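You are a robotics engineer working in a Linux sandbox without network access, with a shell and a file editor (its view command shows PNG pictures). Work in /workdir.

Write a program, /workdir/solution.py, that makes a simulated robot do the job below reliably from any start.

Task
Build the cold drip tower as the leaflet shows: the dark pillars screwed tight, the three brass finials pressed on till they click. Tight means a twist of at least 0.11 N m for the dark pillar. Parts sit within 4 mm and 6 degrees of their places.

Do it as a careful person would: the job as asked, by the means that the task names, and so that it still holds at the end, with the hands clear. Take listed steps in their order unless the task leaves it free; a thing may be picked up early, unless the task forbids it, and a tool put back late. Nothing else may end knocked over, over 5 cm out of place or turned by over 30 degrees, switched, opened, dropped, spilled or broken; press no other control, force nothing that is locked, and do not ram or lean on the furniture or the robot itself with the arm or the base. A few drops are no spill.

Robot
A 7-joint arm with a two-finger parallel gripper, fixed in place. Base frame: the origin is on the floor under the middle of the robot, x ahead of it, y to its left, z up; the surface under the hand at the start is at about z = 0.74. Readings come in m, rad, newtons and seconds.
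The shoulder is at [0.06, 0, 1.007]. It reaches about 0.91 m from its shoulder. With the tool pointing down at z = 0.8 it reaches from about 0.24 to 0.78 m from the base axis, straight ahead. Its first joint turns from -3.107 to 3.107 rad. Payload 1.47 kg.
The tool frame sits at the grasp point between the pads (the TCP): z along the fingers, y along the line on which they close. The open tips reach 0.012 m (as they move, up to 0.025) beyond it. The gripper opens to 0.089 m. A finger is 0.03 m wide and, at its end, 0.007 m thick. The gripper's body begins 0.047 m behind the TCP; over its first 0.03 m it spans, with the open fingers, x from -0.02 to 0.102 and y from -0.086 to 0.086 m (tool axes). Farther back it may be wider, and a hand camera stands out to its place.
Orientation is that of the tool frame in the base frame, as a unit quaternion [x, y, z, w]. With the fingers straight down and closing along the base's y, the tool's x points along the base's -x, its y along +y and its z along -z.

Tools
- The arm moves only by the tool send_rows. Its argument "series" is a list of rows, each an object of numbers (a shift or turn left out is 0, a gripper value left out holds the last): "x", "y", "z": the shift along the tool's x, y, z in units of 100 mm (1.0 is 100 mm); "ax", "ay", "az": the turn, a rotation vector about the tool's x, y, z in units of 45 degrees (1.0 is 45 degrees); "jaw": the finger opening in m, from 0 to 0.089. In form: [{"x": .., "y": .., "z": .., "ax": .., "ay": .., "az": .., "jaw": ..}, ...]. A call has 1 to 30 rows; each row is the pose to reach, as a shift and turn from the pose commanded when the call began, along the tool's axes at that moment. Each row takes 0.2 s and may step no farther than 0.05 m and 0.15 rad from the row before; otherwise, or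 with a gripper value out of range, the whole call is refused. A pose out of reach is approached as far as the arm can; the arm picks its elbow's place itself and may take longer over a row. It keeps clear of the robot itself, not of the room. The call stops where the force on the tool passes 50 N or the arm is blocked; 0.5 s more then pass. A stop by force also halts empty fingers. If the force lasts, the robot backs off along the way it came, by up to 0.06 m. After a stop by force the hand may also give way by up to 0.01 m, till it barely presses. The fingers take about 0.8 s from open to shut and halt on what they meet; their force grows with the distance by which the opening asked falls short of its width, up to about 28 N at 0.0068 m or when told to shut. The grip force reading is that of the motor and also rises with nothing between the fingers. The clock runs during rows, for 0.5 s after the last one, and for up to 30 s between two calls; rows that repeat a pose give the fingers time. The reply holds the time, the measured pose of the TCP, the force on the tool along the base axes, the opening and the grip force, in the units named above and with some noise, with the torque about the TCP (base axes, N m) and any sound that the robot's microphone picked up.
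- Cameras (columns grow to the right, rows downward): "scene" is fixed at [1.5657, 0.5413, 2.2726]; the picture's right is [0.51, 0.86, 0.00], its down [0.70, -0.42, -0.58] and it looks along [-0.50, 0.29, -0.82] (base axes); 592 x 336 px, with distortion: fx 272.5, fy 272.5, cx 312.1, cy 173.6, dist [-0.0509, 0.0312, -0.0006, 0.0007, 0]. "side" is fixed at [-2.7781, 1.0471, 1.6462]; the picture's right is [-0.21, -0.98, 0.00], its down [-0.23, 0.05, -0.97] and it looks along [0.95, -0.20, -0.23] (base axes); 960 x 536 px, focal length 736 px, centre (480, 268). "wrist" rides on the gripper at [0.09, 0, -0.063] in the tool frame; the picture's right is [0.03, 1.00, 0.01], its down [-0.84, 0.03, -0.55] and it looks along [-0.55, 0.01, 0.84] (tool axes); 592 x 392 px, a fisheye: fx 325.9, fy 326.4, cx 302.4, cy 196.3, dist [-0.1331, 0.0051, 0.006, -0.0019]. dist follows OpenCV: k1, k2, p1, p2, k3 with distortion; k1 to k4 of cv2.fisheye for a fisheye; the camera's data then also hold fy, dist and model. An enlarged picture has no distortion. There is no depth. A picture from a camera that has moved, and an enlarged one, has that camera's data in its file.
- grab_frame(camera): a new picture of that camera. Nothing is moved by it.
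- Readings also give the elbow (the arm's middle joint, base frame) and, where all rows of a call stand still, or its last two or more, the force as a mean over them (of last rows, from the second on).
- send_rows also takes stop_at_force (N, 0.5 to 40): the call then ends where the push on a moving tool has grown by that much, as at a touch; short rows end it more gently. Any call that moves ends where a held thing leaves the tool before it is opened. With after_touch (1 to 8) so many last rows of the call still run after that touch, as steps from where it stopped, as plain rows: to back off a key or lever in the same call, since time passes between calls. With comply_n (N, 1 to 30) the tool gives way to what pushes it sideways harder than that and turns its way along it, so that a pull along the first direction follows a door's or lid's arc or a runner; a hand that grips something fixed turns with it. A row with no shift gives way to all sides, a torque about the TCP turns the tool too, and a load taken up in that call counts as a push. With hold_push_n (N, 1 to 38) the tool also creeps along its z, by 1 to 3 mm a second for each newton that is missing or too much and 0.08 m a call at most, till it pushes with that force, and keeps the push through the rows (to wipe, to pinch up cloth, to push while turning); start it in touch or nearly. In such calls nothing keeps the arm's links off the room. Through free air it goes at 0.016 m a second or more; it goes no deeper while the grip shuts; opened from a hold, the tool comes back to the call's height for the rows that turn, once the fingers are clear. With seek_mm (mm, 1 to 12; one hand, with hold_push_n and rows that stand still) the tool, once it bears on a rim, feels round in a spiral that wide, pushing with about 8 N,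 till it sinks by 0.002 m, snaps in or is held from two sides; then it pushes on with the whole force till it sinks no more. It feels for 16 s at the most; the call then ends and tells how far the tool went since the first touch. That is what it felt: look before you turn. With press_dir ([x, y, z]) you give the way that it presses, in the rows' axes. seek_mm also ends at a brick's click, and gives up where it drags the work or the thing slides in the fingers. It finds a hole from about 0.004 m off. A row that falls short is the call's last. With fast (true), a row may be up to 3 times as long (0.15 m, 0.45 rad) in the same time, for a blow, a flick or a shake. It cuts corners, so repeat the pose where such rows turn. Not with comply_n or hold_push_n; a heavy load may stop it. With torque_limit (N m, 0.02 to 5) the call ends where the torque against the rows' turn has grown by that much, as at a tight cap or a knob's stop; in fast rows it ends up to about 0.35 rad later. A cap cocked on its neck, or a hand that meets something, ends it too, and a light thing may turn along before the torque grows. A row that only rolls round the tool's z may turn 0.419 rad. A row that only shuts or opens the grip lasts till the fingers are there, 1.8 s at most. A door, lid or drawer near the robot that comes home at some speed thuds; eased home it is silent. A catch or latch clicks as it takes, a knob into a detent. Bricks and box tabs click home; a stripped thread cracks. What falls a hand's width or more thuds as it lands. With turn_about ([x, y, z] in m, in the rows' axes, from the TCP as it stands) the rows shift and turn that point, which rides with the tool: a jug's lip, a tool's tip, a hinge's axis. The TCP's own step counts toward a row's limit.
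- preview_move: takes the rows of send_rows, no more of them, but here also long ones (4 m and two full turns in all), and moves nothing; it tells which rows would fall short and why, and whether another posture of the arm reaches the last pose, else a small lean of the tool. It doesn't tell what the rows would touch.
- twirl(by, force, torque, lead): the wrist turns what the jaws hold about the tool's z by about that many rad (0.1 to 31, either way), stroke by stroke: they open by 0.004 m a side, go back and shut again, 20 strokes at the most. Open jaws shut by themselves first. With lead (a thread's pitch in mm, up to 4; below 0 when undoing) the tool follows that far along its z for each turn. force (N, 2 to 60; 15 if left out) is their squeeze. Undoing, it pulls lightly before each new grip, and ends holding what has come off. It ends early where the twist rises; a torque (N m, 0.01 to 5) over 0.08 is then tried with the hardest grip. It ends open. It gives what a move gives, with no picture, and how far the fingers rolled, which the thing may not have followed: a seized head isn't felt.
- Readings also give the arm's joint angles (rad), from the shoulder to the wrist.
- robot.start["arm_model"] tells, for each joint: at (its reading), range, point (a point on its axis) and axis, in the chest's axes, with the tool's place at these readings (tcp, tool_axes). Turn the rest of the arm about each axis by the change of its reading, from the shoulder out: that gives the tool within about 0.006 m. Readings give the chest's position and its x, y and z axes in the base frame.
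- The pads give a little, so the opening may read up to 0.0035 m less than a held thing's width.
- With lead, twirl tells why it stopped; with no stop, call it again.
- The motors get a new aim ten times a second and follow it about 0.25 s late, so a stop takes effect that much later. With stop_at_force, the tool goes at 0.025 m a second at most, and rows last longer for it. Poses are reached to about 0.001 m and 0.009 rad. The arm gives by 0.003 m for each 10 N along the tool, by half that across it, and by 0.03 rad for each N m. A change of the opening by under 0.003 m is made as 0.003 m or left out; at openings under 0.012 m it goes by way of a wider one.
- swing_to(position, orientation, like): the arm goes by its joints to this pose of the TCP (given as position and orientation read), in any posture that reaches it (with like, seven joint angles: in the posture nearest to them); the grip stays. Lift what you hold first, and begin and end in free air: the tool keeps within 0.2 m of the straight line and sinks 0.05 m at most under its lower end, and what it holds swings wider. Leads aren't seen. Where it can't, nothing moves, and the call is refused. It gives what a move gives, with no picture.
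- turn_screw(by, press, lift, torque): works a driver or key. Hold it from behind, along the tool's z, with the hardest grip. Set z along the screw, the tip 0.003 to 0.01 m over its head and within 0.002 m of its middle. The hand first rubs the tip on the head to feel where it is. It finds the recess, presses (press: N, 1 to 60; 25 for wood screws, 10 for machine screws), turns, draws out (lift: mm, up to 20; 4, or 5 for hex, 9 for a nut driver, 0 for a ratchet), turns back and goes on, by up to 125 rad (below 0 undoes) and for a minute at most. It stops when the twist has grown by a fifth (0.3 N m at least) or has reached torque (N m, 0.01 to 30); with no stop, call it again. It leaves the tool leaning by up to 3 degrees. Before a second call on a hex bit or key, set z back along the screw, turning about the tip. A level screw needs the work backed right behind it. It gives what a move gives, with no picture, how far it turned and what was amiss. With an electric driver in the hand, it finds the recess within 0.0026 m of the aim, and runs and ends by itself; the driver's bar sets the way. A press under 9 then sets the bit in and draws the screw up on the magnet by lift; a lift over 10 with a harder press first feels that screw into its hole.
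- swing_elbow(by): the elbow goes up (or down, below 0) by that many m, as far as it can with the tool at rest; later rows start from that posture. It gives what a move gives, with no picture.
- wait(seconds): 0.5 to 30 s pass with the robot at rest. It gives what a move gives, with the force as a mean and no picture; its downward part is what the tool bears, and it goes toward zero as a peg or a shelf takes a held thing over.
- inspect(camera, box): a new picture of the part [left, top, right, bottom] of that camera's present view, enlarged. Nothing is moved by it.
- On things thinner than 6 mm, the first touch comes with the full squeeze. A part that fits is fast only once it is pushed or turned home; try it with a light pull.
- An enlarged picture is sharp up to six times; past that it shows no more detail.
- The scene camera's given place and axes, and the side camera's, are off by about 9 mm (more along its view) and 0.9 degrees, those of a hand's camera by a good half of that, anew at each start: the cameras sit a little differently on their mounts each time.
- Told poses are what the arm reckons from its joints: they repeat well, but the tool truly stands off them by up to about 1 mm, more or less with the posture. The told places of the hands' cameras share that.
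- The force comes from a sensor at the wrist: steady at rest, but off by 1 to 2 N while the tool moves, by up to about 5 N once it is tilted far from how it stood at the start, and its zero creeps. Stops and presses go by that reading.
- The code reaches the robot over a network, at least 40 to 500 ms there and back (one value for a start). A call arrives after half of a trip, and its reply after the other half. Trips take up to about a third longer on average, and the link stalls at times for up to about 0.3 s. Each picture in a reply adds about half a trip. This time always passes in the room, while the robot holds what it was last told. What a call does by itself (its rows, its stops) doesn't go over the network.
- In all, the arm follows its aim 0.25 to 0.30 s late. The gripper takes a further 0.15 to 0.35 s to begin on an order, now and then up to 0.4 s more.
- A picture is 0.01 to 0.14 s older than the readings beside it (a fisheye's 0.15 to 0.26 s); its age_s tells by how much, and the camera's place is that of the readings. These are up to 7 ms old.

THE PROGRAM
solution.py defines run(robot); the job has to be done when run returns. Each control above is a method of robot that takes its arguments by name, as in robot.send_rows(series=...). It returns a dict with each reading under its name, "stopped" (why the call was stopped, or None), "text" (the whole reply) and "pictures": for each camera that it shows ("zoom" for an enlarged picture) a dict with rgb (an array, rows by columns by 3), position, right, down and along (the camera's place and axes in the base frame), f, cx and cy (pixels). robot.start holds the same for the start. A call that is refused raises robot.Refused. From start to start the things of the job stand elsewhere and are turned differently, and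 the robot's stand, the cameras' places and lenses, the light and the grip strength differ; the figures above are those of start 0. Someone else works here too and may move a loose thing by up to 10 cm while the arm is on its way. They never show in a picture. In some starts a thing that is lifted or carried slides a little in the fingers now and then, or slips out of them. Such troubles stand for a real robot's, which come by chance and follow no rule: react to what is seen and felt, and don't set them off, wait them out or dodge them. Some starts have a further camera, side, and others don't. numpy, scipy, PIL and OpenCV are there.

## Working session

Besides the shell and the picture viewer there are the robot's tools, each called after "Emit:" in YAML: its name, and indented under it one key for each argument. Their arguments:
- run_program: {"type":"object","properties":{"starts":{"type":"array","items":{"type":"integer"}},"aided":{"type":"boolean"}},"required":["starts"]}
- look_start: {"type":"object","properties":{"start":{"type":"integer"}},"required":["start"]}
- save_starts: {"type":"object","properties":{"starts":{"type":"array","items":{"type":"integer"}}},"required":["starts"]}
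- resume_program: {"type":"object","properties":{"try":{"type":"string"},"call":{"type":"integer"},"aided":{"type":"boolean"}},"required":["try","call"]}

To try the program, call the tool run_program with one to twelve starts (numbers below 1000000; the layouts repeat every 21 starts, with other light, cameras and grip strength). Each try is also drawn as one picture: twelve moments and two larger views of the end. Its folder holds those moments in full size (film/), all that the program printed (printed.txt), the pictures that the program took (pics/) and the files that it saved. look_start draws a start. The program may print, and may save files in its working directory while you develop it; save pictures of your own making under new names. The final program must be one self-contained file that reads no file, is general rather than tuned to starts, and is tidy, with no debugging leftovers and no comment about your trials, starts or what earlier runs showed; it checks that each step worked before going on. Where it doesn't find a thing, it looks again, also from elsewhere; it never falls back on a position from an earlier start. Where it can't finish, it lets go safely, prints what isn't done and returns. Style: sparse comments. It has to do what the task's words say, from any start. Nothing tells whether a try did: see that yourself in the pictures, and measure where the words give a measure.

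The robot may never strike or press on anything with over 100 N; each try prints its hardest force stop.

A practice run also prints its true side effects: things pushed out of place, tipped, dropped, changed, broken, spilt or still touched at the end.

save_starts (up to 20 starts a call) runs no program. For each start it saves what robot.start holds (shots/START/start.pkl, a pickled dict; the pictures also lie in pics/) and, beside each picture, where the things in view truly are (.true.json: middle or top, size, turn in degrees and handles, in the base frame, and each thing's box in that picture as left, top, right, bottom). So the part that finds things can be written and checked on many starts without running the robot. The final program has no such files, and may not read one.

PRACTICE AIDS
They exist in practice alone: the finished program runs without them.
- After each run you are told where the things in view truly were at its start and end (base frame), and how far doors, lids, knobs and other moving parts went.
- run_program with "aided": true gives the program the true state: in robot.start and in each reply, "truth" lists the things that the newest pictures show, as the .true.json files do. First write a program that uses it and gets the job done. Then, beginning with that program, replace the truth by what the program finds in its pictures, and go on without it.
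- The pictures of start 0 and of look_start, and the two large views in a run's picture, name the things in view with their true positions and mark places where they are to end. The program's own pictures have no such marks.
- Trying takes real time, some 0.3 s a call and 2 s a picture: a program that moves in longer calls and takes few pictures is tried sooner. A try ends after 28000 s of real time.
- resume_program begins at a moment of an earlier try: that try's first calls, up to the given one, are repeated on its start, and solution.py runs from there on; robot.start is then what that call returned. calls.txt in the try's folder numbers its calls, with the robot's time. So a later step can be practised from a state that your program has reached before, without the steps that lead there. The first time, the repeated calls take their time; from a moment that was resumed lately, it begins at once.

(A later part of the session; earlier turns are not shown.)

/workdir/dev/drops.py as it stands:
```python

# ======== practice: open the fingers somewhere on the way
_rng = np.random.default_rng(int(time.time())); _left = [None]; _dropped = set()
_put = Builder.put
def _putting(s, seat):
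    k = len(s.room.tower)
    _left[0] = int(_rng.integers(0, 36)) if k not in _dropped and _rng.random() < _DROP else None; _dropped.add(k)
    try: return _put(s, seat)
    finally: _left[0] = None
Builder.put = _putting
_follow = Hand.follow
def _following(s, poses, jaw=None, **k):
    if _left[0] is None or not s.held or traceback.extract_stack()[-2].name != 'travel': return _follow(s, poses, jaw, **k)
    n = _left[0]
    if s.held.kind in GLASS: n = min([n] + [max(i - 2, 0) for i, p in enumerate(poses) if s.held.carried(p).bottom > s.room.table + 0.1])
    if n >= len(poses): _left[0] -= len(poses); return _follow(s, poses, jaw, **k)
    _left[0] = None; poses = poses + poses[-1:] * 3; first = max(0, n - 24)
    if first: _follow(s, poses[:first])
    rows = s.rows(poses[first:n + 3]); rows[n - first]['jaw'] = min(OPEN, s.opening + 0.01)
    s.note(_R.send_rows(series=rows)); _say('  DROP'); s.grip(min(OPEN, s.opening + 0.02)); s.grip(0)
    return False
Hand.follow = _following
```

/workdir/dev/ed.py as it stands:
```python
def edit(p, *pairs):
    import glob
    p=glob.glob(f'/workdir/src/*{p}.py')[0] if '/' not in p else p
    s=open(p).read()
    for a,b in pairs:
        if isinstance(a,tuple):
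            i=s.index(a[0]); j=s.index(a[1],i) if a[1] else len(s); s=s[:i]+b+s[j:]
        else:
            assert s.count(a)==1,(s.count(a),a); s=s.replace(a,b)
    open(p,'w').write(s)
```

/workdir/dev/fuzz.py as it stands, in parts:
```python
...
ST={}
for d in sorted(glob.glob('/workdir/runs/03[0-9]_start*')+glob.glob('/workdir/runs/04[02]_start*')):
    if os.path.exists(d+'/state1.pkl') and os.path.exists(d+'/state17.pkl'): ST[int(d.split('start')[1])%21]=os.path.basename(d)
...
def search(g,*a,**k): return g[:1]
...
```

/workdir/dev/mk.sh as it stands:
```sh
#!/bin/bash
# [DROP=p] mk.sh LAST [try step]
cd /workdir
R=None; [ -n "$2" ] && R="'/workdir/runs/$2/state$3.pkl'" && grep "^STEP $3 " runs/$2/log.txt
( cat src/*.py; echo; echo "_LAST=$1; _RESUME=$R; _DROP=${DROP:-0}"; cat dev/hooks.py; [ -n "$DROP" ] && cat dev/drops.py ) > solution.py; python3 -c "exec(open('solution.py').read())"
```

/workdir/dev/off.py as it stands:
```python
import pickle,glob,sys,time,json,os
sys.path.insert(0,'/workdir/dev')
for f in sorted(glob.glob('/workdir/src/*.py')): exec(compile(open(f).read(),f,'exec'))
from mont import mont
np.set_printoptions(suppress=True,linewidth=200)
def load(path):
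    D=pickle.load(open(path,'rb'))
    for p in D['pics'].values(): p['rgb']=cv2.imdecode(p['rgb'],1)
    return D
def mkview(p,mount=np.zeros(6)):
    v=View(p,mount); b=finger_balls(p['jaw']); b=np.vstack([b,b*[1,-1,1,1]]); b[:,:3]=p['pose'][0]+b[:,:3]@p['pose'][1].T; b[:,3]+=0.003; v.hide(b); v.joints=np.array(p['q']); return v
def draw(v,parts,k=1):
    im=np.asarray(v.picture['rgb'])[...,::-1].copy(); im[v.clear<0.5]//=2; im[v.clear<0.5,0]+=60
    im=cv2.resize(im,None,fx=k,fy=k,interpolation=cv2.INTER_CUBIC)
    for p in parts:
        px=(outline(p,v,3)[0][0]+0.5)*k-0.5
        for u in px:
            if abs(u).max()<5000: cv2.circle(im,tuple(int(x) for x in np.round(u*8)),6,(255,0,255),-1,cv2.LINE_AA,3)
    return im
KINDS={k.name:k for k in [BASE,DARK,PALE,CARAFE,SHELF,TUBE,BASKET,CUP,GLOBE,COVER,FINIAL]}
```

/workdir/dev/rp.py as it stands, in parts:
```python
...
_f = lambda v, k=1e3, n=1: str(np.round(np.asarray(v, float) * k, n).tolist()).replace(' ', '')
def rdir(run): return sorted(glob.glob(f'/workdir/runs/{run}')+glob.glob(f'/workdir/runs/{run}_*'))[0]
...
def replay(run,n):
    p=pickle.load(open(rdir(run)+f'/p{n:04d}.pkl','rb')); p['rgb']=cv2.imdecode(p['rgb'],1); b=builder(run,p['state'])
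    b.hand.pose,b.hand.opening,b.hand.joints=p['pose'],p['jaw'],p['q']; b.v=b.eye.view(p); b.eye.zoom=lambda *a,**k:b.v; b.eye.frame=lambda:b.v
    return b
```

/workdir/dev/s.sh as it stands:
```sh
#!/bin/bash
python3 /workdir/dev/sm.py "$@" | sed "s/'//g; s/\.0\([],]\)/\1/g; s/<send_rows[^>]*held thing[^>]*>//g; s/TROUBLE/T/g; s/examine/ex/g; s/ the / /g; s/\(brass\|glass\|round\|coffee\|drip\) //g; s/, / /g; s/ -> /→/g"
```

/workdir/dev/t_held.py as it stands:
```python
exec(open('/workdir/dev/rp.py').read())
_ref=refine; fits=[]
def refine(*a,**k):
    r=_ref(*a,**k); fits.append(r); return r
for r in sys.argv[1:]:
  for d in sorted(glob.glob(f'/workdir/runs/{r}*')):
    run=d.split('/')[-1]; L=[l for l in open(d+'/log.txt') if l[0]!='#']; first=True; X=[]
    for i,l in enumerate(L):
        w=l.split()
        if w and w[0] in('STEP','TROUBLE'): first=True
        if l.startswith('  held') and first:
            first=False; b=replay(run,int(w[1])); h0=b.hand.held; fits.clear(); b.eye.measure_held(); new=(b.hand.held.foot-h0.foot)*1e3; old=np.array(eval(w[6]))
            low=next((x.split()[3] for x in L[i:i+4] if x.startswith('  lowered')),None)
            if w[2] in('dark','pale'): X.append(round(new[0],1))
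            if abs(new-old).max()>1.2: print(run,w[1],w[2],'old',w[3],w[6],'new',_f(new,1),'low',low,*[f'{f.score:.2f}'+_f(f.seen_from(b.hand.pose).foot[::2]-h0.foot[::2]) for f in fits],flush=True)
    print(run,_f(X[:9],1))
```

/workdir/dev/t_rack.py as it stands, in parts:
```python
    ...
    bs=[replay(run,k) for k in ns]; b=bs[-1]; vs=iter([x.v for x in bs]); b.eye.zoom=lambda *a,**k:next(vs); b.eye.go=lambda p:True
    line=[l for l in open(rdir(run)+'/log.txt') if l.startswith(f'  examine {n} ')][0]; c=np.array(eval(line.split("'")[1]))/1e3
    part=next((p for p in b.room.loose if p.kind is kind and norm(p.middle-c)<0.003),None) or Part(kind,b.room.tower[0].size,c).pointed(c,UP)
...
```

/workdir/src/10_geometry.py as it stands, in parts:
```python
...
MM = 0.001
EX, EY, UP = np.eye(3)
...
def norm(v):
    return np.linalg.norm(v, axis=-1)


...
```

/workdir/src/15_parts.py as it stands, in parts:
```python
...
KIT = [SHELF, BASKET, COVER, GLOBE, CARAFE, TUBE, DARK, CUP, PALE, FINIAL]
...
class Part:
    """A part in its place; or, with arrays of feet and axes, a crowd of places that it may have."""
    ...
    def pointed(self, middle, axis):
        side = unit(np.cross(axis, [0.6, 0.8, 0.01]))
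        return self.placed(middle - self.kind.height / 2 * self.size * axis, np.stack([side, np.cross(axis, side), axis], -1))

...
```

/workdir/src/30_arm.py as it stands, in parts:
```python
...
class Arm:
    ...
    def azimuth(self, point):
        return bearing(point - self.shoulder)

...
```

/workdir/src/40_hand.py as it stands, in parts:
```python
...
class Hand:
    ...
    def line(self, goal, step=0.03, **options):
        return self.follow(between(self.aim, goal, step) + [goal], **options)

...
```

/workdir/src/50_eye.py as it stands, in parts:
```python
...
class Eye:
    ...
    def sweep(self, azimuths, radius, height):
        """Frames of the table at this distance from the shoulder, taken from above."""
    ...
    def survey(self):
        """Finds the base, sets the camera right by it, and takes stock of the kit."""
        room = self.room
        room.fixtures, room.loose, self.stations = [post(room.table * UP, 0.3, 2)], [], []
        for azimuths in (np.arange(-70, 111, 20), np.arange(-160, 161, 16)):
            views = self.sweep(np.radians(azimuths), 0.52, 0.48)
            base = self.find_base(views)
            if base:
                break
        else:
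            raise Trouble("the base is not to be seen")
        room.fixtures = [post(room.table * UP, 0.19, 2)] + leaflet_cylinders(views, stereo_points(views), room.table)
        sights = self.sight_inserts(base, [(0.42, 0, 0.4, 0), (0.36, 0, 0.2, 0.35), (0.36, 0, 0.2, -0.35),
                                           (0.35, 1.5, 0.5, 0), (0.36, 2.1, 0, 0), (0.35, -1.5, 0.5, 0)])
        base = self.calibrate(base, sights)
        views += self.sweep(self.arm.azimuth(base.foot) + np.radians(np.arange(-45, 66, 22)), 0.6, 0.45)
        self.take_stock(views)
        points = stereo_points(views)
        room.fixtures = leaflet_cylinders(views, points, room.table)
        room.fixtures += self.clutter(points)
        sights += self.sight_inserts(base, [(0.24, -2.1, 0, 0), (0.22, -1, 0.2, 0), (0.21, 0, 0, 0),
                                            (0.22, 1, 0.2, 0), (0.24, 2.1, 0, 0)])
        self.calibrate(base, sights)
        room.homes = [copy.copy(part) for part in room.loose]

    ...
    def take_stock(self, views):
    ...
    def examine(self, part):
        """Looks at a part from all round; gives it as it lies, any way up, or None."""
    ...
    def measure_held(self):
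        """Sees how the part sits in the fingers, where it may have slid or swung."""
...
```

View /tmp/a.png

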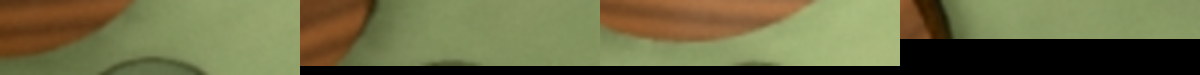

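```bash
cd /workdir && python3 - <<'E'
exec(open('dev/ed.py').read())
edit('eye',
 ("""        views += self.sweep(self.arm.azimuth(base.foot) + np.radians(np.arange(-45, 66, 22)), 0.6, 0.45)
        self.take_stock(views)
""","""        ahead = self.arm.azimuth(base.foot)
        views += self.sweep(ahead + np.radians(np.arange(-45, 66, 22)), 0.6, 0.45)
        self.take_stock(views + self.sweep(ahead + np.radians(np.arange(-45, 46, 30)), 0.42, 0.48))
"""))
E
cat > dev/t_exam.py <<'E'
# t_exam.py run:call ... : replays an examine on its recorded pictures
exec(open('/workdir/dev/rp.py').read())
import re
def again(run,n):
    L=open(rdir(run)+'/log.txt').read().split('\n'); i=[k for k,l in enumerate(L) if l.startswith(f'  examine {n} ')][0]; line=L[i]; calls=[]
    for l in L[i-1::-1]:
        if not l.startswith('#') and not l.startswith('  TROUBLE') or l.startswith('#') and 'examine' not in l and 'go>' not in l: break
        if 'examine>zoom>rest' in l: calls.append(int(l[1:].split()[0])+1)
    if len(calls)<2: return
    views=[replay(run,c).v for c in calls[::-1]]; b=replay(run,n); eye=b.eye
    name=line.split()[2]; kind=[k for k in KIT if name==k.name.split()[0 if 'pillar' in k.name else -1]][0]; mid=np.array(eval(re.search(r"'(\[.*?\])'",line)[1]))*MM
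    part=next((p for p in b.room.loose if p.kind is kind and norm(p.middle-mid)<0.003),None) or Part(kind,b.room.tower[0].size,mid).pointed(mid,UP if int(re.search(r"', (\d+)\)",line)[1])<30 else EX)
    eye.go=lambda pose:bool(views); eye.zoom=lambda *a:views.pop(0); r=eye.examine(part)
    print(run,n,name,line.split('->')[1][:42],'NEW',r and (round(float(r.score),2),_f(r.middle,1e3,0),int(np.degrees(r.tilt))),flush=True)
for a in sys.argv[1:]:
    if ':' in a: again(a.split(':')[0],int(a.split(':')[1]))
    else:
        for d in sorted(glob.glob(f'/workdir/runs/{a}*')):
            for l in open(d+'/log.txt'):
                if l.startswith('  examine') and 'finial' not in l: again(os.path.basename(d),int(l.split()[1]))
E
export OMP_NUM_THREADS=1 OPENBLAS_NUM_THREADS=1; (timeout 570 python3 dev/t_held.py 043 040 039 > /tmp/f1.txt 2>&1 & timeout 570 python3 dev/t_exam.py 043 042 040 039 > /tmp/f2.txt 2>&1; wait); grep " old " /tmp/f1.txt | cut -c1-200; tail -2 /tmp/f1.txt; sed 's/\.0//g' /tmp/f2.txt | cut -c1-150; python3 - <<'E'
exec(open('/workdir/dev/rp.py').read())
b=replay('043_start90',503); h=b.hand.held; b.eye.measure_held(); print(_f(b.hand.held.foot-h.foot),b.hand.held.score)
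E
```

```text
043_start87 452 finial old 1.0 [1.0,0.4,-2.1] new [0.1,0.2,-0.9] low [0.2,0.1,2.8] 0.90[0.1,-0.9] 0.82[-0.6,-0.5] 1.00[1.0,-2.1]
043_start90 516 finial old 0.8 [-11.4,0.1,-13.4] new [-1.1,-0.2,0.4] low None 0.61[-1.1,0.4] 0.61[-1.1,0.4] 0.80[-8.9,-24.5]
043_start90 527 finial old 0.65 [-13.1,-0.0,-9.4] new [0.0,0.0,0.0] low None 0.38[0.5,-0.3] 0.38[0.5,-0.3] 0.68[-8.2,-16.3]
043_start90 530 finial old 0.96 [-26.8,-0.3,23.3] new [-0.1,-0.1,0.3] low None 0.56[-0.1,0.3] 0.56[-0.1,0.3] 0.56[0.8,0.6]
040_start72 486 finial old 0.9 [-0.1,0.1,-0.8] new [0.6,0.3,-2.1] low [0.2,-0.3,1.0] 0.87[-0.0,-0.8] 0.80[-1.0,-0.4] 1.00[0.6,-2.1]
039_start62 206 dark old 0.94 [0.4,-0.6,-0.0] new [-0.1,-0.5,1.2] low [-0.7,-0.5,3.8] 0.94[0.3,0.1] 0.94[0.3,0.1] 1.00[-0.1,1.2]
039_start63 119 dark old 0.91 [1.6,-0.2,0.2] new [-0.5,-0.3,4.2] low [-0.4,-0.2,13.4] 0.91[1.6,0.2] 0.94[-0.0,3.1] 0.97[-0.5,4.2]
039_start63 255 dark old 0.92 [-0.1,-0.3,0.2] new [-2.1,-0.4,4.1] low None 0.92[-0.1,0.2] 0.92[-1.6,2.8] 0.98[-2.1,4.1]
039_start63 620 pale old 0.85 [1.3,0.2,-0.1] new [0.1,0.2,30.8] low None 0.77[1.3,-0.2] 0.96[0.3,30.1] 0.98[0.1,30.8]
039_start63 636 pale old 0.87 [-0.3,0.2,0.2] new [-0.5,0.2,30.0] low None 0.77[-0.3,0.2] 0.98[-0.4,29.7] 0.98[-0.5,30.0]
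039_start63 652 pale old 0.8 [1.1,-0.1,0.0] new [1.1,-0.2,29.1] low None 0.71[1.1,0.0] 0.98[1.1,29.1] 0.96[1.3,28.5]
039_start63 660 pale old 0.83 [-0.9,-0.2,0.3] new [-1.0,-0.2,28.6] low None 0.75[-0.9,0.3] 0.88[0.8,24.4] 0.97[-1.0,28.6]
039_start63 677 pale old 0.87 [-0.2,0.3,0.3] new [0.8,0.4,30.9] low None 0.78[0.2,0.5] 0.99[0.8,30.9] 0.99[0.8,30.9]
039_start63 693 pale old 0.84 [1.4,0.2,-0.2] new [2.1,0.4,31.1] low None 0.75[1.6,-0.2] 0.99[2.1,31.1] 0.99[2.3,30.8]
039_start63 701 pale old 0.81 [-0.1,-0.3,0.5] new [0.5,-0.3,31.9] low None 0.73[0.2,0.4] 0.99[0.6,31.4] 1.00[0.5,31.9]
039_start63 718 pale old 0.79 [0.9,0.0,-0.1] new [1.5,-0.1,30.8] low None 0.76[1.7,0.0] 0.98[1.7,30.1] 0.99[1.5,30.8]
039_start63 734 pale old 0.84 [0.9,-0.4,0.2] new [2.4,-0.5,30.0] low None 0.74[1.0,0.1] 0.98[2.4,30.0] 0.92[8.7,30.2]
039_start63 737 pale old 0.81 [0.8,-0.0,-0.0] new [1.5,-0.2,29.8] low None 0.73[1.0,-0.2] 1.00[1.5,29.8] 0.99[1.2,30.7]
039_start63 753 pale old 0.86 [0.6,0.0,-0.0] new [2.3,0.1,29.1] low None 0.81[0.7,0.0] 0.95[2.3,29.1] 0.95[2.3,29.1]
039_start63 769 pale old 0.8 [0.3,0.7,-0.4] new [1.7,0.6,29.5] low None 0.72[0.6,-0.0] 0.96[2.0,28.5] 0.98[1.7,29.5]
039_start63 777 pale old 0.83 [-0.8,-0.2,0.3] new [0.8,-0.1,30.2] low None 0.80[-0.4,0.4] 0.89[2.6,25.3] 0.96[0.8,30.2]
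039_start63 794 pale old 0.9 [-1.2,-0.6,31.0] new [-1.9,-0.8,32.5] low [0.5,-0.7,1.1] 0.63[-0.1,0.5] 0.80[4.5,31.9] 0.99[-1.9,32.5]
039_start65 385 tube old 0.9 [-3.6,-0.5,3.0] new [-2.7,-0.4,1.0] low [0.0,0.1,-0.3] 0.71[-2.2,-1.6] 0.95[-2.7,1.0] 0.81[-4.4,0.1]
039_start65 469 pale old 0.86 [-4.6,-0.0,20.0] new [0.9,0.4,20.7] low [-0.1,-0.7,13.7] 0.65[3.0,0.5] 0.99[0.9,20.7] 0.99[1.0,20.0]
039_start66 119 dark old 0.93 [0.3,0.0,-0.2] new [-0.3,0.1,1.9] low [0.2,0.1,4.9] 0.93[0.3,-0.1] 0.97[-0.2,0.9] 0.99[-0.3,1.9]
039_start66 173 dark old 0.9 [-0.5,0.1,0.2] new [-1.1,0.2,1.7] low [-1.3,-0.2,4.4] 0.90[-0.5,0.2] 0.99[-0.9,1.1] 0.99[-1.1,1.7]
039_start67 173 dark old 0.8 [1.3,-0.0,-0.3] new [0.1,0.0,2.0] low [0.1,0.3,11.8] 0.79[1.3,-0.4] 0.96[0.1,2.0] 0.93[0.3,1.5]
039_start67 173 dark old 0.8 [1.3,-0.0,-0.3] new [0.1,0.0,2.0] low [0.1,0.3,11.8] 0.79[1.3,-0.4] 0.96[0.1,2.0] 0.93[0.3,1.5]
039_start67 [0.0,-0.5,0.1,0.3,-0.1,0.3]
043_start74 427 shelf  (0.89, '[564,-139,1059]', 0)  NEW (0.89, '[564,-139,1059]', 0)
043_start74 446 shelf  (0.89, '[565,-139,1059]', 0)  NEW (0.89, '[565,-139,1059]', 0)
043_start78 245 carafe  None [(0.26, '[454,76,936]', 8)] NEW None
043_start78 259 carafe  (0.84, '[266,-39,793]', 0)  NEW (0.84, '[266,-39,793]', 0)
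043_start88 291 tube  (0.76, '[296,-418,781]', 0)  NEW (0.76, '[296,-418,781]', 0)
043_start89 270 tube  (0.74, '[550,-5,833]', 179)  NEW (0.78, '[550,-5,778]', 0)
043_start89 301 tube  (0.75, '[550,-5,833]', 179)  NEW (0.79, '[550,-5,778]', 0)
043_start89 332 tube  (0.76, '[550,-5,833]', 179)  NEW (0.8, '[550,-5,778]', 0)
043_start89 363 tube  (0.76, '[550,-5,833]', 179)  NEW (0.81, '[550,-5,778]', 0)
043_start89 405 tube  (0.6, '[276,314,764]', 90)  NEW (0.68, '[332,314,764]', 89)
043_start89 436 tube  (0.74, '[332,314,764]', 89)  NEW (0.74, '[332,314,764]', 89)
042_start95 285 basket  None [(0.4, '[286,-91,781]', 22)] NEW None
042_start95 323 basket  None [(0.44, '[417,152,750]', 99)] NEW None
042_start95 338 basket  (0.87, '[289,-102,775]', 0)  NEW (0.87, '[289,-102,775]', 0)
040_start63 274 shelf  (0.93, '[225,504,754]', 6)  NEW (0.93, '[225,504,754]', 6)
040_start63 376 basket  (0.8, '[490,137,765]', 85)  NEW (0.8, '[490,137,765]', 85)
040_start63 427 basket  (0.76, '[454,158,764]', 85)  NEW (0.76, '[454,158,764]', 85)
040_start67 473 shelf  (0.92, '[618,-122,742]', 0)  NEW (0.92, '[618,-122,742]', 0)
040_start69 611 cover  (0.93, '[-25,760,761]', 1)  NEW (0.93, '[-25,760,761]', 1)
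040_start71 592 cup  None [(0.32, '[487,196,781]', 140)] NEW None
040_start71 604 cup  (0.84, '[701,4,796]', 0)  NEW (0.83, '[701,4,796]', 0)
039_start61 269 tube  (0.77, '[314,-370,783]', 0)  NEW (0.77, '[314,-370,783]', 0)
039_start63 463 shelf  (0.93, '[237,595,759]', 0)  NEW (0.93, '[237,595,759]', 0)
039_start63 482 shelf  (0.92, '[237,595,758]', 0)  NEW (0.92, '[237,595,758]', 0)
039_start65 269 shelf  None [(0.3, '[448,59,856]', 4)] NEW None
039_start65 281 shelf  (0.81, '[507,-178,810]', 48)  NEW (0.83, '[507,-178,810]', 48)
039_start65 329 tube  None [(0.46, '[493,-212,778]', 20)] NEW None
039_start65 366 tube  (0.79, '[392,-181,773]', 90)  NEW (0.79, '[392,-181,773]', 90)
039_start65 621 shelf  (0.94, '[564,259,759]', 6)  NEW (0.94, '[564,259,759]', 6)
039_start65 640 shelf  (0.94, '[564,259,759]', 6)  NEW (0.94, '[564,259,759]', 6)
039_start65 864 globe  (0.84, '[283,467,796]', 0)  NEW (0.84, '[283,467,796]', 0)
039_start65 876 globe  (0.84, '[283,467,796]', 0)  NEW (0.84, '[283,467,796]', 0)
039_start67 260 carafe  (0.81, '[370,257,784]', 0)  NEW (0.81, '[370,257,784]', 0)
[6.9,0.1,-8.3] 0.8277114108907658
```

```bash
cd /workdir && sed -i 's/04\[02\]_start/04[023]_start/' dev/fuzz.py; export OMP_NUM_THREADS=1 OPENBLAS_NUM_THREADS=1; (timeout 570 python3 dev/fuzz.py 210 221 0.3 0.02 > /tmp/f1.txt 2>&1 &  timeout 570 python3 dev/fuzz.py 221 231 0.3 0.02 > /tmp/f2.txt 2>&1; wait); cat /tmp/f1.txt /tmp/f2.txt | wc -l; cat /tmp/f1.txt /tmp/f2.txt | sed 's/ *\*[a-zA-Z]*//g; s/@[^ ]*>/>/g; s/the //g; s/brass //g' | grep -v "s ok *$" | cut -c1-260; dev/mk.sh 20
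```

```text
21
212 L2 r0.39 s1.00 33s ok 8 <finial cannot be gripped where it is> 
215 L5 r0.55 s0.97 39s ok 14 <finial had to be laid anew> 
216 L6 r0.55 s0.94 37s ok 12 <finial had to be laid anew> |13 <finial had to be laid anew> 
220 L10 r0.44 s1.04 30s ok 14 <finial had to be laid anew> 
221 L11 r0.52 s1.05 44s ok 14 <finial had to be laid anew> 
224 L14 r0.47 s1.08 39s ok 1 <finial had to be laid anew> |13 <finial cannot be gripped where it is> 
225 L15 r0.37 s1.08 28s STUCK there is no glass carafe where one seemed to be 4 SEEK <glass carafe had to be laid anew> <glass carafe had to be laid anew> <glass carafe had to be laid anew> <glass carafe had to be laid anew> <glass carafe had to be laid anew>f
230 L20 r0.48 s0.95 29s ok 1 <finial had to be laid anew> 
```

Emit:
run_program:
  starts: [90,78,83,77,79,86]
  aided: true

```text
start 90: the program ran to its end; ended at 1528 s after 746 calls; force stops 0; side effects: none; picture: runs/044_start90/film.png
truly, at the start (base frame, m): tower base middle [0.361, 0.442, 0.762], turned -8.0 degrees; glass carafe middle [0.535, 0.06, 0.788], turned -112.0 degrees; round shelf middle [0.054, 0.451, 0.765], turned 84.0 degrees; round shelf middle [0.198, 0.595, 0.764], turned 9.0 degrees; glass tube middle [0.152, 0.303, 0.785], turned -23.0 degrees; coffee basket middle [0.43, 0.163, 0.778], turned -35.0 degrees; pale pillar middle [0.578, 0.368, 0.834], turned -121.0 degrees; pale pillar middle [0.618, 0.324, 0.834], turned 134.0 degrees; pale pillar middle [0.657, 0.272, 0.834], turned -6.0 degrees; brass drip cup middle [0.674, 0.215, 0.791], turned -77.0 degrees; glass globe middle [-0.151, 0.582, 0.793], turned -27.0 degrees; globe cover middle [-0.025, 0.76, 0.761], turned 102.0 degrees; dark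 pillar middle [0.542, 0.348, 0.82], turned -10.0 degrees; dark pillar middle [0.575, 0.303, 0.82], turned -125.0 degrees; dark pillar middle [0.608, 0.258, 0.82], turned 177.0 degrees; brass finial middle [0.074, 0.721, 0.754], turned 92.0 degrees
truly, at the end (base frame, m): tower base middle [0.36, 0.441, 0.762], turned -8.0 degrees; glass carafe middle [0.361, 0.442, 0.814], turned -42.0 degrees; round shelf middle [0.361, 0.441, 1.006], turned 111.0 degrees; round shelf middle [0.361, 0.441, 0.876], turned -9.0 degrees; glass tube middle [0.361, 0.442, 0.909], turned -33.0 degrees; coffee basket middle [0.361, 0.441, 0.925], turned 3.0 degrees; pale pillar middle [0.37, 0.502, 0.951], turned -101.0 degrees; pale pillar middle [0.408, 0.403, 0.951], turned 174.0 degrees; pale pillar middle [0.303, 0.419, 0.951], turned 43.0 degrees; brass drip cup middle [0.362, 0.442, 1.002], turned -37.0 degrees; glass globe middle [0.361, 0.442, 1.061], turned -81.0 degrees; globe cover middle [0.361, 0.442, 1.117], turned 53.0 degrees; dark pillar middle [0.303, 0.419, 0.828], turned -137.0 degrees; dark pillar middle [0.369, 0.502, 0.828], turned 74.0 degrees; dark pillar middle [0.408, 0.403, 0.828], turned 35.0 degrees; brass finial middle [0.408, 0.403, 1.022], turned -104.0 degrees
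The tower is built.

start 78: the program ran to its end; ended at 1581 s after 744 calls; force stops 0; side effects: none; picture: runs/044_start78/film.png
truly, at the start (base frame, m): tower base middle [0.423, 0.02, 0.763], turned -89.0 degrees; glass carafe middle [0.265, -0.04, 0.794], turned -40.0 degrees; round shelf middle [0.328, 0.217, 0.763], turned -61.0 degrees; round shelf middle [0.512, 0.272, 0.763], turned -38.0 degrees; glass tube middle [0.339, -0.233, 0.79], turned 39.0 degrees; coffee basket middle [0.356, -0.33, 0.782], turned -150.0 degrees; pale pillar middle [0.666, -0.128, 0.847], turned 100.0 degrees; pale pillar middle [0.654, -0.194, 0.847], turned -168.0 degrees; pale pillar middle [0.641, -0.247, 0.847], turned -137.0 degrees; brass drip cup middle [0.58, -0.341, 0.797], turned -106.0 degrees; glass globe middle [0.268, 0.398, 0.799], turned -79.0 degrees; globe cover middle [0.41, 0.431, 0.762], turned 151.0 degrees; dark pillar middle [0.611, -0.126, 0.831], turned -110.0 degrees; dark pillar middle [0.592, -0.188, 0.831], turned -36.0 degrees; dark pillar middle [0.574, -0.25, 0.831], turned -58.0 degrees; brass finial middle [0.566, 0.491, 0.754], turned -43.0 degrees
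truly, at the end (base frame, m): tower base middle [0.422, 0.021, 0.763], turned -89.0 degrees; glass carafe middle [0.422, 0.021, 0.824], turned -10.0 degrees; round shelf middle [0.422, 0.02, 1.046], turned -89.0 degrees; round shelf middle [0.423, 0.021, 0.896], turned -89.0 degrees; glass tube middle [0.423, 0.021, 0.934], turned 78.0 degrees; coffee basket middle [0.423, 0.021, 0.953], turned -74.0 degrees; pale pillar middle [0.493, 0.022, 0.982], turned 140.0 degrees; pale pillar middle [0.388, -0.041, 0.982], turned -157.0 degrees; pale pillar middle [0.386, 0.082, 0.982], turned -154.0 degrees; brass drip cup middle [0.423, 0.02, 1.042], turned -76.0 degrees; glass globe middle [0.422, 0.02, 1.11], turned -144.0 degrees; globe cover middle [0.423, 0.02, 1.175], turned 103.0 degrees; dark pillar middle [0.386, 0.082, 0.839], turned -27.0 degrees; dark pillar middle [0.493, 0.022, 0.839], turned 2.0 degrees; dark pillar middle [0.388, -0.041, 0.839], turned 16.0 degrees; brass finial middle [0.386, 0.082, 1.065], turned 149.0 degrees
The tower is built.

start 83: the program ran to its end; ended at 1260 s after 641 calls; force stops 0; side effects: none; picture: runs/044_start83/film.png
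truly, at the start (base frame, m): tower base middle [0.441, 0.316, 0.748], turned 25.0 degrees; glass carafe middle [0.412, 0.06, 0.775], turned -60.0 degrees; round shelf middle [0.174, 0.398, 0.751], turned 169.0 degrees; round shelf middle [0.319, 0.526, 0.751], turned -3.0 degrees; glass tube middle [0.004, 0.596, 0.772], turned -13.0 degrees; coffee basket middle [0.524, -0.067, 0.765], turned -51.0 degrees; pale pillar middle [0.593, 0.19, 0.822], turned -16.0 degrees; pale pillar middle [0.624, 0.148, 0.822], turned -77.0 degrees; pale pillar middle [0.694, 0.083, 0.822], turned 91.0 degrees; brass drip cup middle [0.723, 0.022, 0.778], turned -118.0 degrees; glass globe middle [0.304, 0.182, 0.78], turned 47.0 degrees; globe cover middle [0.26, 0.632, 0.747], turned -51.0 degrees; dark pillar middle [0.558, 0.121, 0.808], turned 67.0 degrees; dark pillar middle [0.602, 0.085, 0.808], turned -149.0 degrees; dark pillar middle [0.646, 0.049, 0.808], turned 43.0 degrees; brass finial middle [0.526, 0.466, 0.74], turned -32.0 degrees
truly, at the end (base frame, m): tower base middle [0.441, 0.316, 0.748], turned 25.0 degrees; glass carafe middle [0.441, 0.316, 0.802], turned -19.0 degrees; round shelf middle [0.441, 0.316, 0.866], turned 145.0 degrees; round shelf middle [0.441, 0.316, 1.0], turned -95.0 degrees; glass tube middle [0.441, 0.316, 0.9], turned -72.0 degrees; coffee basket middle [0.441, 0.316, 0.917], turned 1.0 degrees; pale pillar middle [0.504, 0.31, 0.943], turned 45.0 degrees; pale pillar middle [0.404, 0.265, 0.943], turned -47.0 degrees; pale pillar middle [0.415, 0.374, 0.943], turned 121.0 degrees; brass drip cup middle [0.441, 0.315, 0.996], turned -88.0 degrees; glass globe middle [0.44, 0.315, 1.056], turned 77.0 degrees; globe cover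 middle [0.44, 0.316, 1.114], turned -85.0 degrees; dark pillar middle [0.415, 0.374, 0.816], turned -167.0 degrees; dark pillar middle [0.405, 0.265, 0.816], turned -55.0 degrees; dark pillar middle [0.504, 0.31, 0.816], turned 142.0 degrees; brass finial middle [0.504, 0.31, 1.016], turned -126.0 degrees
The tower is built.

start 77: the program ran to its end; ended at 1400 s after 685 calls; force stops 0; side effects: none; picture: runs/044_start77/film.png
truly, at the start (base frame, m): tower base middle [0.506, -0.12, 0.756], turned 151.0 degrees; glass carafe middle [0.361, -0.036, 0.786], turned -90.0 degrees; round shelf middle [0.386, 0.146, 0.756], turned -45.0 degrees; round shelf middle [0.574, 0.108, 0.756], turned -56.0 degrees; glass tube middle [0.213, -0.409, 0.782], turned -7.0 degrees; coffee basket middle [0.683, -0.237, 0.774], turned -111.0 degrees; pale pillar middle [0.575, -0.328, 0.838], turned -156.0 degrees; pale pillar middle [0.542, -0.364, 0.838], turned 103.0 degrees; pale pillar middle [0.539, -0.413, 0.838], turned 162.0 degrees; brass drip cup middle [0.471, -0.494, 0.789], turned 85.0 degrees; glass globe middle [0.632, 0.388, 0.792], turned -155.0 degrees; globe cover middle [0.394, 0.327, 0.755], turned 129.0 degrees; dark pillar middle [0.527, -0.289, 0.822], turned 46.0 degrees; dark pillar middle [0.501, -0.347, 0.822], turned 126.0 degrees; dark pillar middle [0.476, -0.404, 0.822], turned -100.0 degrees; brass finial middle [0.54, 0.307, 0.747], turned -78.0 degrees
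truly, at the end (base frame, m): tower base middle [0.504, -0.119, 0.756], turned 151.0 degrees; glass carafe middle [0.504, -0.12, 0.815], turned -110.0 degrees; round shelf middle [0.505, -0.119, 0.886], turned -89.0 degrees; round shelf middle [0.504, -0.119, 1.033], turned -89.0 degrees; glass tube middle [0.505, -0.121, 0.923], turned 43.0 degrees; coffee basket middle [0.505, -0.12, 0.941], turned -108.0 degrees; pale pillar middle [0.469, -0.06, 0.97], turned -137.0 degrees; pale pillar middle [0.574, -0.118, 0.97], turned -158.0 degrees; pale pillar middle [0.471, -0.18, 0.97], turned -178.0 degrees; brass drip cup middle [0.505, -0.119, 1.029], turned 125.0 degrees; glass globe middle [0.505, -0.119, 1.095], turned 160.0 degrees; globe cover middle [0.505, -0.12, 1.158], turned 75.0 degrees; dark pillar middle [0.574, -0.118, 0.831], turned -95.0 degrees; dark pillar middle [0.469, -0.06, 0.831], turned -21.0 degrees; dark pillar middle [0.471, -0.18, 0.831], turned 82.0 degrees; brass finial middle [0.469, -0.059, 1.051], turned -172.0 degrees
The tower is built.

start 79: the program ran to its end; ended at 1506 s after 657 calls; force stops 0; side effects: none; picture: runs/044_start79/film.png
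truly, at the start (base frame, m): tower base middle [0.362, -0.252, 0.759], turned -8.0 degrees; glass carafe middle [0.238, -0.53, 0.786], turned 55.0 degrees; round shelf middle [0.34, -0.03, 0.762], turned 118.0 degrees; round shelf middle [0.537, -0.036, 0.762], turned -49.0 degrees; glass tube middle [0.201, -0.421, 0.783], turned -30.0 degrees; coffee basket middle [0.528, -0.411, 0.776], turned -163.0 degrees; pale pillar middle [0.46, -0.509, 0.834], turned 17.0 degrees; pale pillar middle [0.465, -0.544, 0.834], turned -125.0 degrees; pale pillar middle [0.425, -0.609, 0.834], turned 130.0 degrees; brass drip cup middle [0.4, -0.666, 0.789], turned -66.0 degrees; glass globe middle [0.525, 0.127, 0.791], turned 175.0 degrees; globe cover middle [0.347, 0.194, 0.758], turned -2.0 degrees; dark pillar middle [0.419, -0.473, 0.819], turned 122.0 degrees; dark pillar middle [0.405, -0.529, 0.819], turned -127.0 degrees; dark pillar middle [0.391, -0.584, 0.819], turned 137.0 degrees; brass finial middle [0.568, -0.197, 0.751], turned 131.0 degrees
truly, at the end (base frame, m): tower base middle [0.36, -0.25, 0.759], turned -8.0 degrees; glass carafe middle [0.36, -0.249, 0.813], turned 85.0 degrees; round shelf middle [0.36, -0.25, 0.877], turned 112.0 degrees; round shelf middle [0.359, -0.25, 1.011], turned -129.0 degrees; glass tube middle [0.36, -0.25, 0.911], turned 0.0 degrees; coffee basket middle [0.361, -0.25, 0.928], turned -173.0 degrees; pale pillar middle [0.369, -0.187, 0.954], turned 67.0 degrees; pale pillar middle [0.409, -0.289, 0.954], turned -115.0 degrees; pale pillar middle [0.301, -0.273, 0.954], turned 150.0 degrees; brass drip cup middle [0.36, -0.25, 1.008], turned -47.0 degrees; glass globe middle [0.36, -0.25, 1.069], turned 113.0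 degrees; globe cover middle [0.36, -0.25, 1.126], turned -69.0 degrees; dark pillar middle [0.369, -0.187, 0.827], turned 123.0 degrees; dark pillar middle [0.409, -0.289, 0.827], turned 169.0 degrees; dark pillar middle [0.301, -0.273, 0.827], turned 87.0 degrees; brass finial middle [0.409, -0.289, 1.028], turned -126.0 degrees
The tower is built.

start 86: the program ran to its end; ended at 1394 s after 684 calls; force stops 0; side effects: none; picture: runs/044_start86/film.png
truly, at the start (base frame, m): tower base middle [0.448, 0.057, 0.762], turned -82.0 degrees; glass carafe middle [0.455, -0.345, 0.791], turned -8.0 degrees; round shelf middle [0.354, 0.228, 0.762], turned 101.0 degrees; round shelf middle [0.564, 0.258, 0.759], turned -55.0 degrees; glass tube middle [0.461, -0.149, 0.787], turned -90.0 degrees; coffee basket middle [0.507, -0.213, 0.78], turned -122.0 degrees; pale pillar middle [0.667, -0.132, 0.842], turned 77.0 degrees; pale pillar middle [0.642, -0.176, 0.842], turned 5.0 degrees; pale pillar middle [0.684, -0.216, 0.842], turned 149.0 degrees; brass drip cup middle [0.67, -0.323, 0.794], turned -50.0 degrees; glass globe middle [0.283, 0.466, 0.797], turned -90.0 degrees; globe cover middle [0.402, 0.563, 0.761], turned 73.0 degrees; dark pillar middle [0.594, -0.131, 0.826], turned 24.0 degrees; dark pillar middle [0.607, -0.191, 0.826], turned -35.0 degrees; dark pillar middle [0.621, -0.25, 0.826], turned 94.0 degrees; brass finial middle [0.51, 0.487, 0.754], turned -35.0 degrees
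truly, at the end (base frame, m): tower base middle [0.447, 0.058, 0.762], turned -83.0 degrees; glass carafe middle [0.447, 0.058, 0.82], turned 42.0 degrees; round shelf middle [0.448, 0.057, 1.031], turned 37.0 degrees; round shelf middle [0.448, 0.058, 0.888], turned -83.0 degrees; glass tube middle [0.448, 0.058, 0.924], turned -40.0 degrees; coffee basket middle [0.448, 0.058, 0.942], turned -90.0 degrees; pale pillar middle [0.422, -0.005, 0.97], turned 37.0 degrees; pale pillar middle [0.514, 0.066, 0.97], turned 30.0 degrees; pale pillar middle [0.407, 0.112, 0.97], turned -162.0 degrees; brass drip cup middle [0.449, 0.057, 1.027], turned -22.0 degrees; glass globe middle [0.449, 0.057, 1.092], turned -141.0 degrees; globe cover middle [0.448, 0.057, 1.153], turned 17.0 degrees; dark pillar middle [0.514, 0.066, 0.835], turned 117.0 degrees; dark pillar middle [0.407, 0.111, 0.835], turned 14.0 degrees; dark pillar middle [0.421, -0.005, 0.835], turned -169.0 degrees; brass finial middle [0.407, 0.112, 1.049], turned 160.0 degrees
The tower is built.
```

```bash
cd /workdir && dev/s.sh 044 2>&1 | tail -80; cat src/*.py > solution.py && python3 -m py_compile solution.py && wc -l solution.py && cp solution.py dev/final_v2.py
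```

```text
044_start77 s1.0517 cNone cNone stock s1.0513 |1dar 0.1 <T 135 finial had to be laid anew> 2.3 tw15.4! |2dar 3.6 tw15.4! |3dar 3.8 tw15.7! |4car -0.3 |5she -0.6 |6tub -0.3 |7bas -0.3 |8pal -0.2 |9pal -0.1 |10pal -0.1 |11she -0.1 |12fin 1.9 snap@28 |13fin 0.1 snap@28 |14fin -0.1 <T 541 finial had to be laid anew> <ex 564 finial (0 [509,267,748] 85)→(0 [509,264,747] 85)> 0.8 snap@28 |15cup 0.2 |16glo -0.6 |17cov 0.2 <END 684> 

044_start78 s1.0767 cNone cNone stock s1.0759 |1dar 4.2 tw17.5! |2dar 4.8 tw17.8! |3dar 4.4 tw17.9! |4car 0.2 |5she 0.1 |6tub 0.3 |7bas <T 287 fingers did not close on basket> <ex 311 basket (0.92 [357,-331,781] 0)→None [(0.27 [308,-325,758] 70)]> <T 311 there is no basket where one seemed to be> <ex 348 basket (0.87 [315,-417,785] 19)→(0.87 [326,-414,781] 0)> 0.5 |8pal 0.3 |9pal  <T 408 pale pillar slipped from fingers> <SLIP 408 pale h 47 d 150 w 0> <ex 449 pale (0 [423,23,1118] 0)→None [(0.23 [384,41,1088] 113)]> <ex 461 pale (0.7 [544,106,824] 0)→(0.9 [543,106,824] 0)> 0.9 |10pal 0.5 |11she 0.4 |12fin 2.1 snap@28 |13fin 1.9 snap@20 |14fin 2.5 snap@28 |15cup 0.7 |16glo 0.4 |17cov 0.4 <END 743> 

044_start79 s0.9606 cNone cNone stock s0.9598 |1dar 0.0 <T 137 finial had to be laid anew> 2.8 tw19.2 tw0.2! |2dar 2.8 tw18.5 tw1.1! |3dar h221:0.98/2.7 1.5 tw18.3 tw1.1! |4car -0.7 |5she m262dar:T0.95/2.4 -0.5 |6tub -0.6 |7bas -0.4 |8pal c.69 -0.7 |9pal -0.7 |10pal -0.5 |11she -0.2 |12fin 1.4 snap@28 |13fin 1.0 snap@12 |14fin <send_rows 543  [-0.3,-1.2,-1.4] out of reach approached as far as arm can: row 2 (row 2: arm would me> <T 544 hand was held up: arm falls short> <T 548 hand was held up: arm falls short> <T 549 hand was held up: arm falls short> <T 550 hand was held up: arm falls short> <T 551 hand was held up: arm falls short> <T 552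 hand was held up: arm falls short> 1.5 snap@12 |15cup <grasp 580 cup lean 0.30 pitch 0.30 w 48> -0.1 |16glo -1.0 |17cov -0.8 <END 656> 

044_start83 s0.9553 cNone cNone stock s0.9552 |1dar -0.1 <T 137 finial had to be laid anew> 3.1 tw17.2! |2dar 9.5 2.9 tw17.5! |3dar 3.3 tw17.2! |4car 0.5 |5she 6.7 1.2 |6tub 0.5 |7bas 0.6 |8pal 0.2 |9pal 0.1 |10pal 0.3 |11she 0.6 |12fin 2.4 snap@20 |13fin 1.6 snap@28 |14fin <grasp 527 finial lean 0.30 pitch 1.80 w 18> 1.9 snap@20 |15cup 0.7 |16glo 1.0 |17cov 0.8 <END 640> 

044_start86 s1.0207 cNone cNone stock s1.0211 |1dar 3.7 tw17.5! |2dar 3.2 tw17.4! |3dar 2.9 tw17.4! |4car 0.2 |5she <T 231 a finger met something on way to shelf> <ex 261 shelf (0.98 [565,258,760] 6)→(0.92 [602,227,757] 4)> -0.6 |6tub -0.6 |7bas 0.0 |8pal 0.2 |9pal 0.2 |10pal -0.0 |11she -0.6 |12fin 0.4 <T 465 finial had to be laid anew> <ex 488 finial (0 [379,396,755] 85)→(0 [379,398,754] 85)> 2.1 snap@20 |13fin 1.1 snap@20 |14fin 1.4 snap@28 |15cup 1.3 |16glo -0.4 |17cov 0.6 <END 683> 

044_start90 s0.9259 cNone cNone stock s0.9265 |1dar 3.0 tw15.0! |2dar 3.0 tw14.5! |3dar 2.8 tw15.4! |4car 0.8 |5she  <T 240 shelf slipped from fingers> <SLIP 240 shelf h 63 d 181 w 52> <ex 280 shelf (0.77 [221,580,762] 7)→(0.94 [221,581,761] 7)> 1.0 |6tub 1.1 |7bas 0.8 |8pal 0.8 |9pal 0.6 |10pal 0.2 |11she 1.1 |12fin 0.1 <T 495 finial had to be laid anew> <ex 518 finial (0 [22,589,754] 85)→(0 [21,586,754] 85)> 2.8 snap@28 |13fin <grasp 552 finial lean 0.30 pitch 1.20 w 18> 1.7 snap@20 |14fin 0.1 <T 605 finial had to be laid anew> <ex 628 finial (0 [22,589,754] 85)→(0 [21,587,754] 85)> 2.1 snap@28 |15cup 1.3 |16glo 0.7 |17cov <grasp 721 cover lean 0.30 pitch 0.30 w 18> 0.4 <END 745> 

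1909 solution.py
```

```bash
cd /workdir && ls -d runs/* tries/* 2>/dev/null | tail -8; cat dev/ln.sh; d=$(ls -d */044_start79 2>/dev/null); echo $d; dev/ln.sh $d 530 575 400
```

```text
runs/043_start89
runs/043_start90
runs/044_start77
runs/044_start78
runs/044_start79
runs/044_start83
runs/044_start86
runs/044_start90
#!/bin/bash
# ln.sh run from to [width]: all log lines between two calls
awk -v a=$2 -v b=$3 '/^#/{n=substr($1,2)+0} n>=a && n<=b' /workdir/runs/$1/log.txt | sed "s/'//g; s/, / /g; s/ T\[[^]]*\]//; s/look_down_on>hover>//; s/>go_along//; s/stopped in row \([0-9]*\): the force on the tool changed.*/touch\1/; s/stop_at_force: //" | cut -c1-${4:-170}
runs/044_start79awk: fatal: cannot open file `/workdir/runs/runs/044_start79/log.txt' for reading: No such file or directory
```

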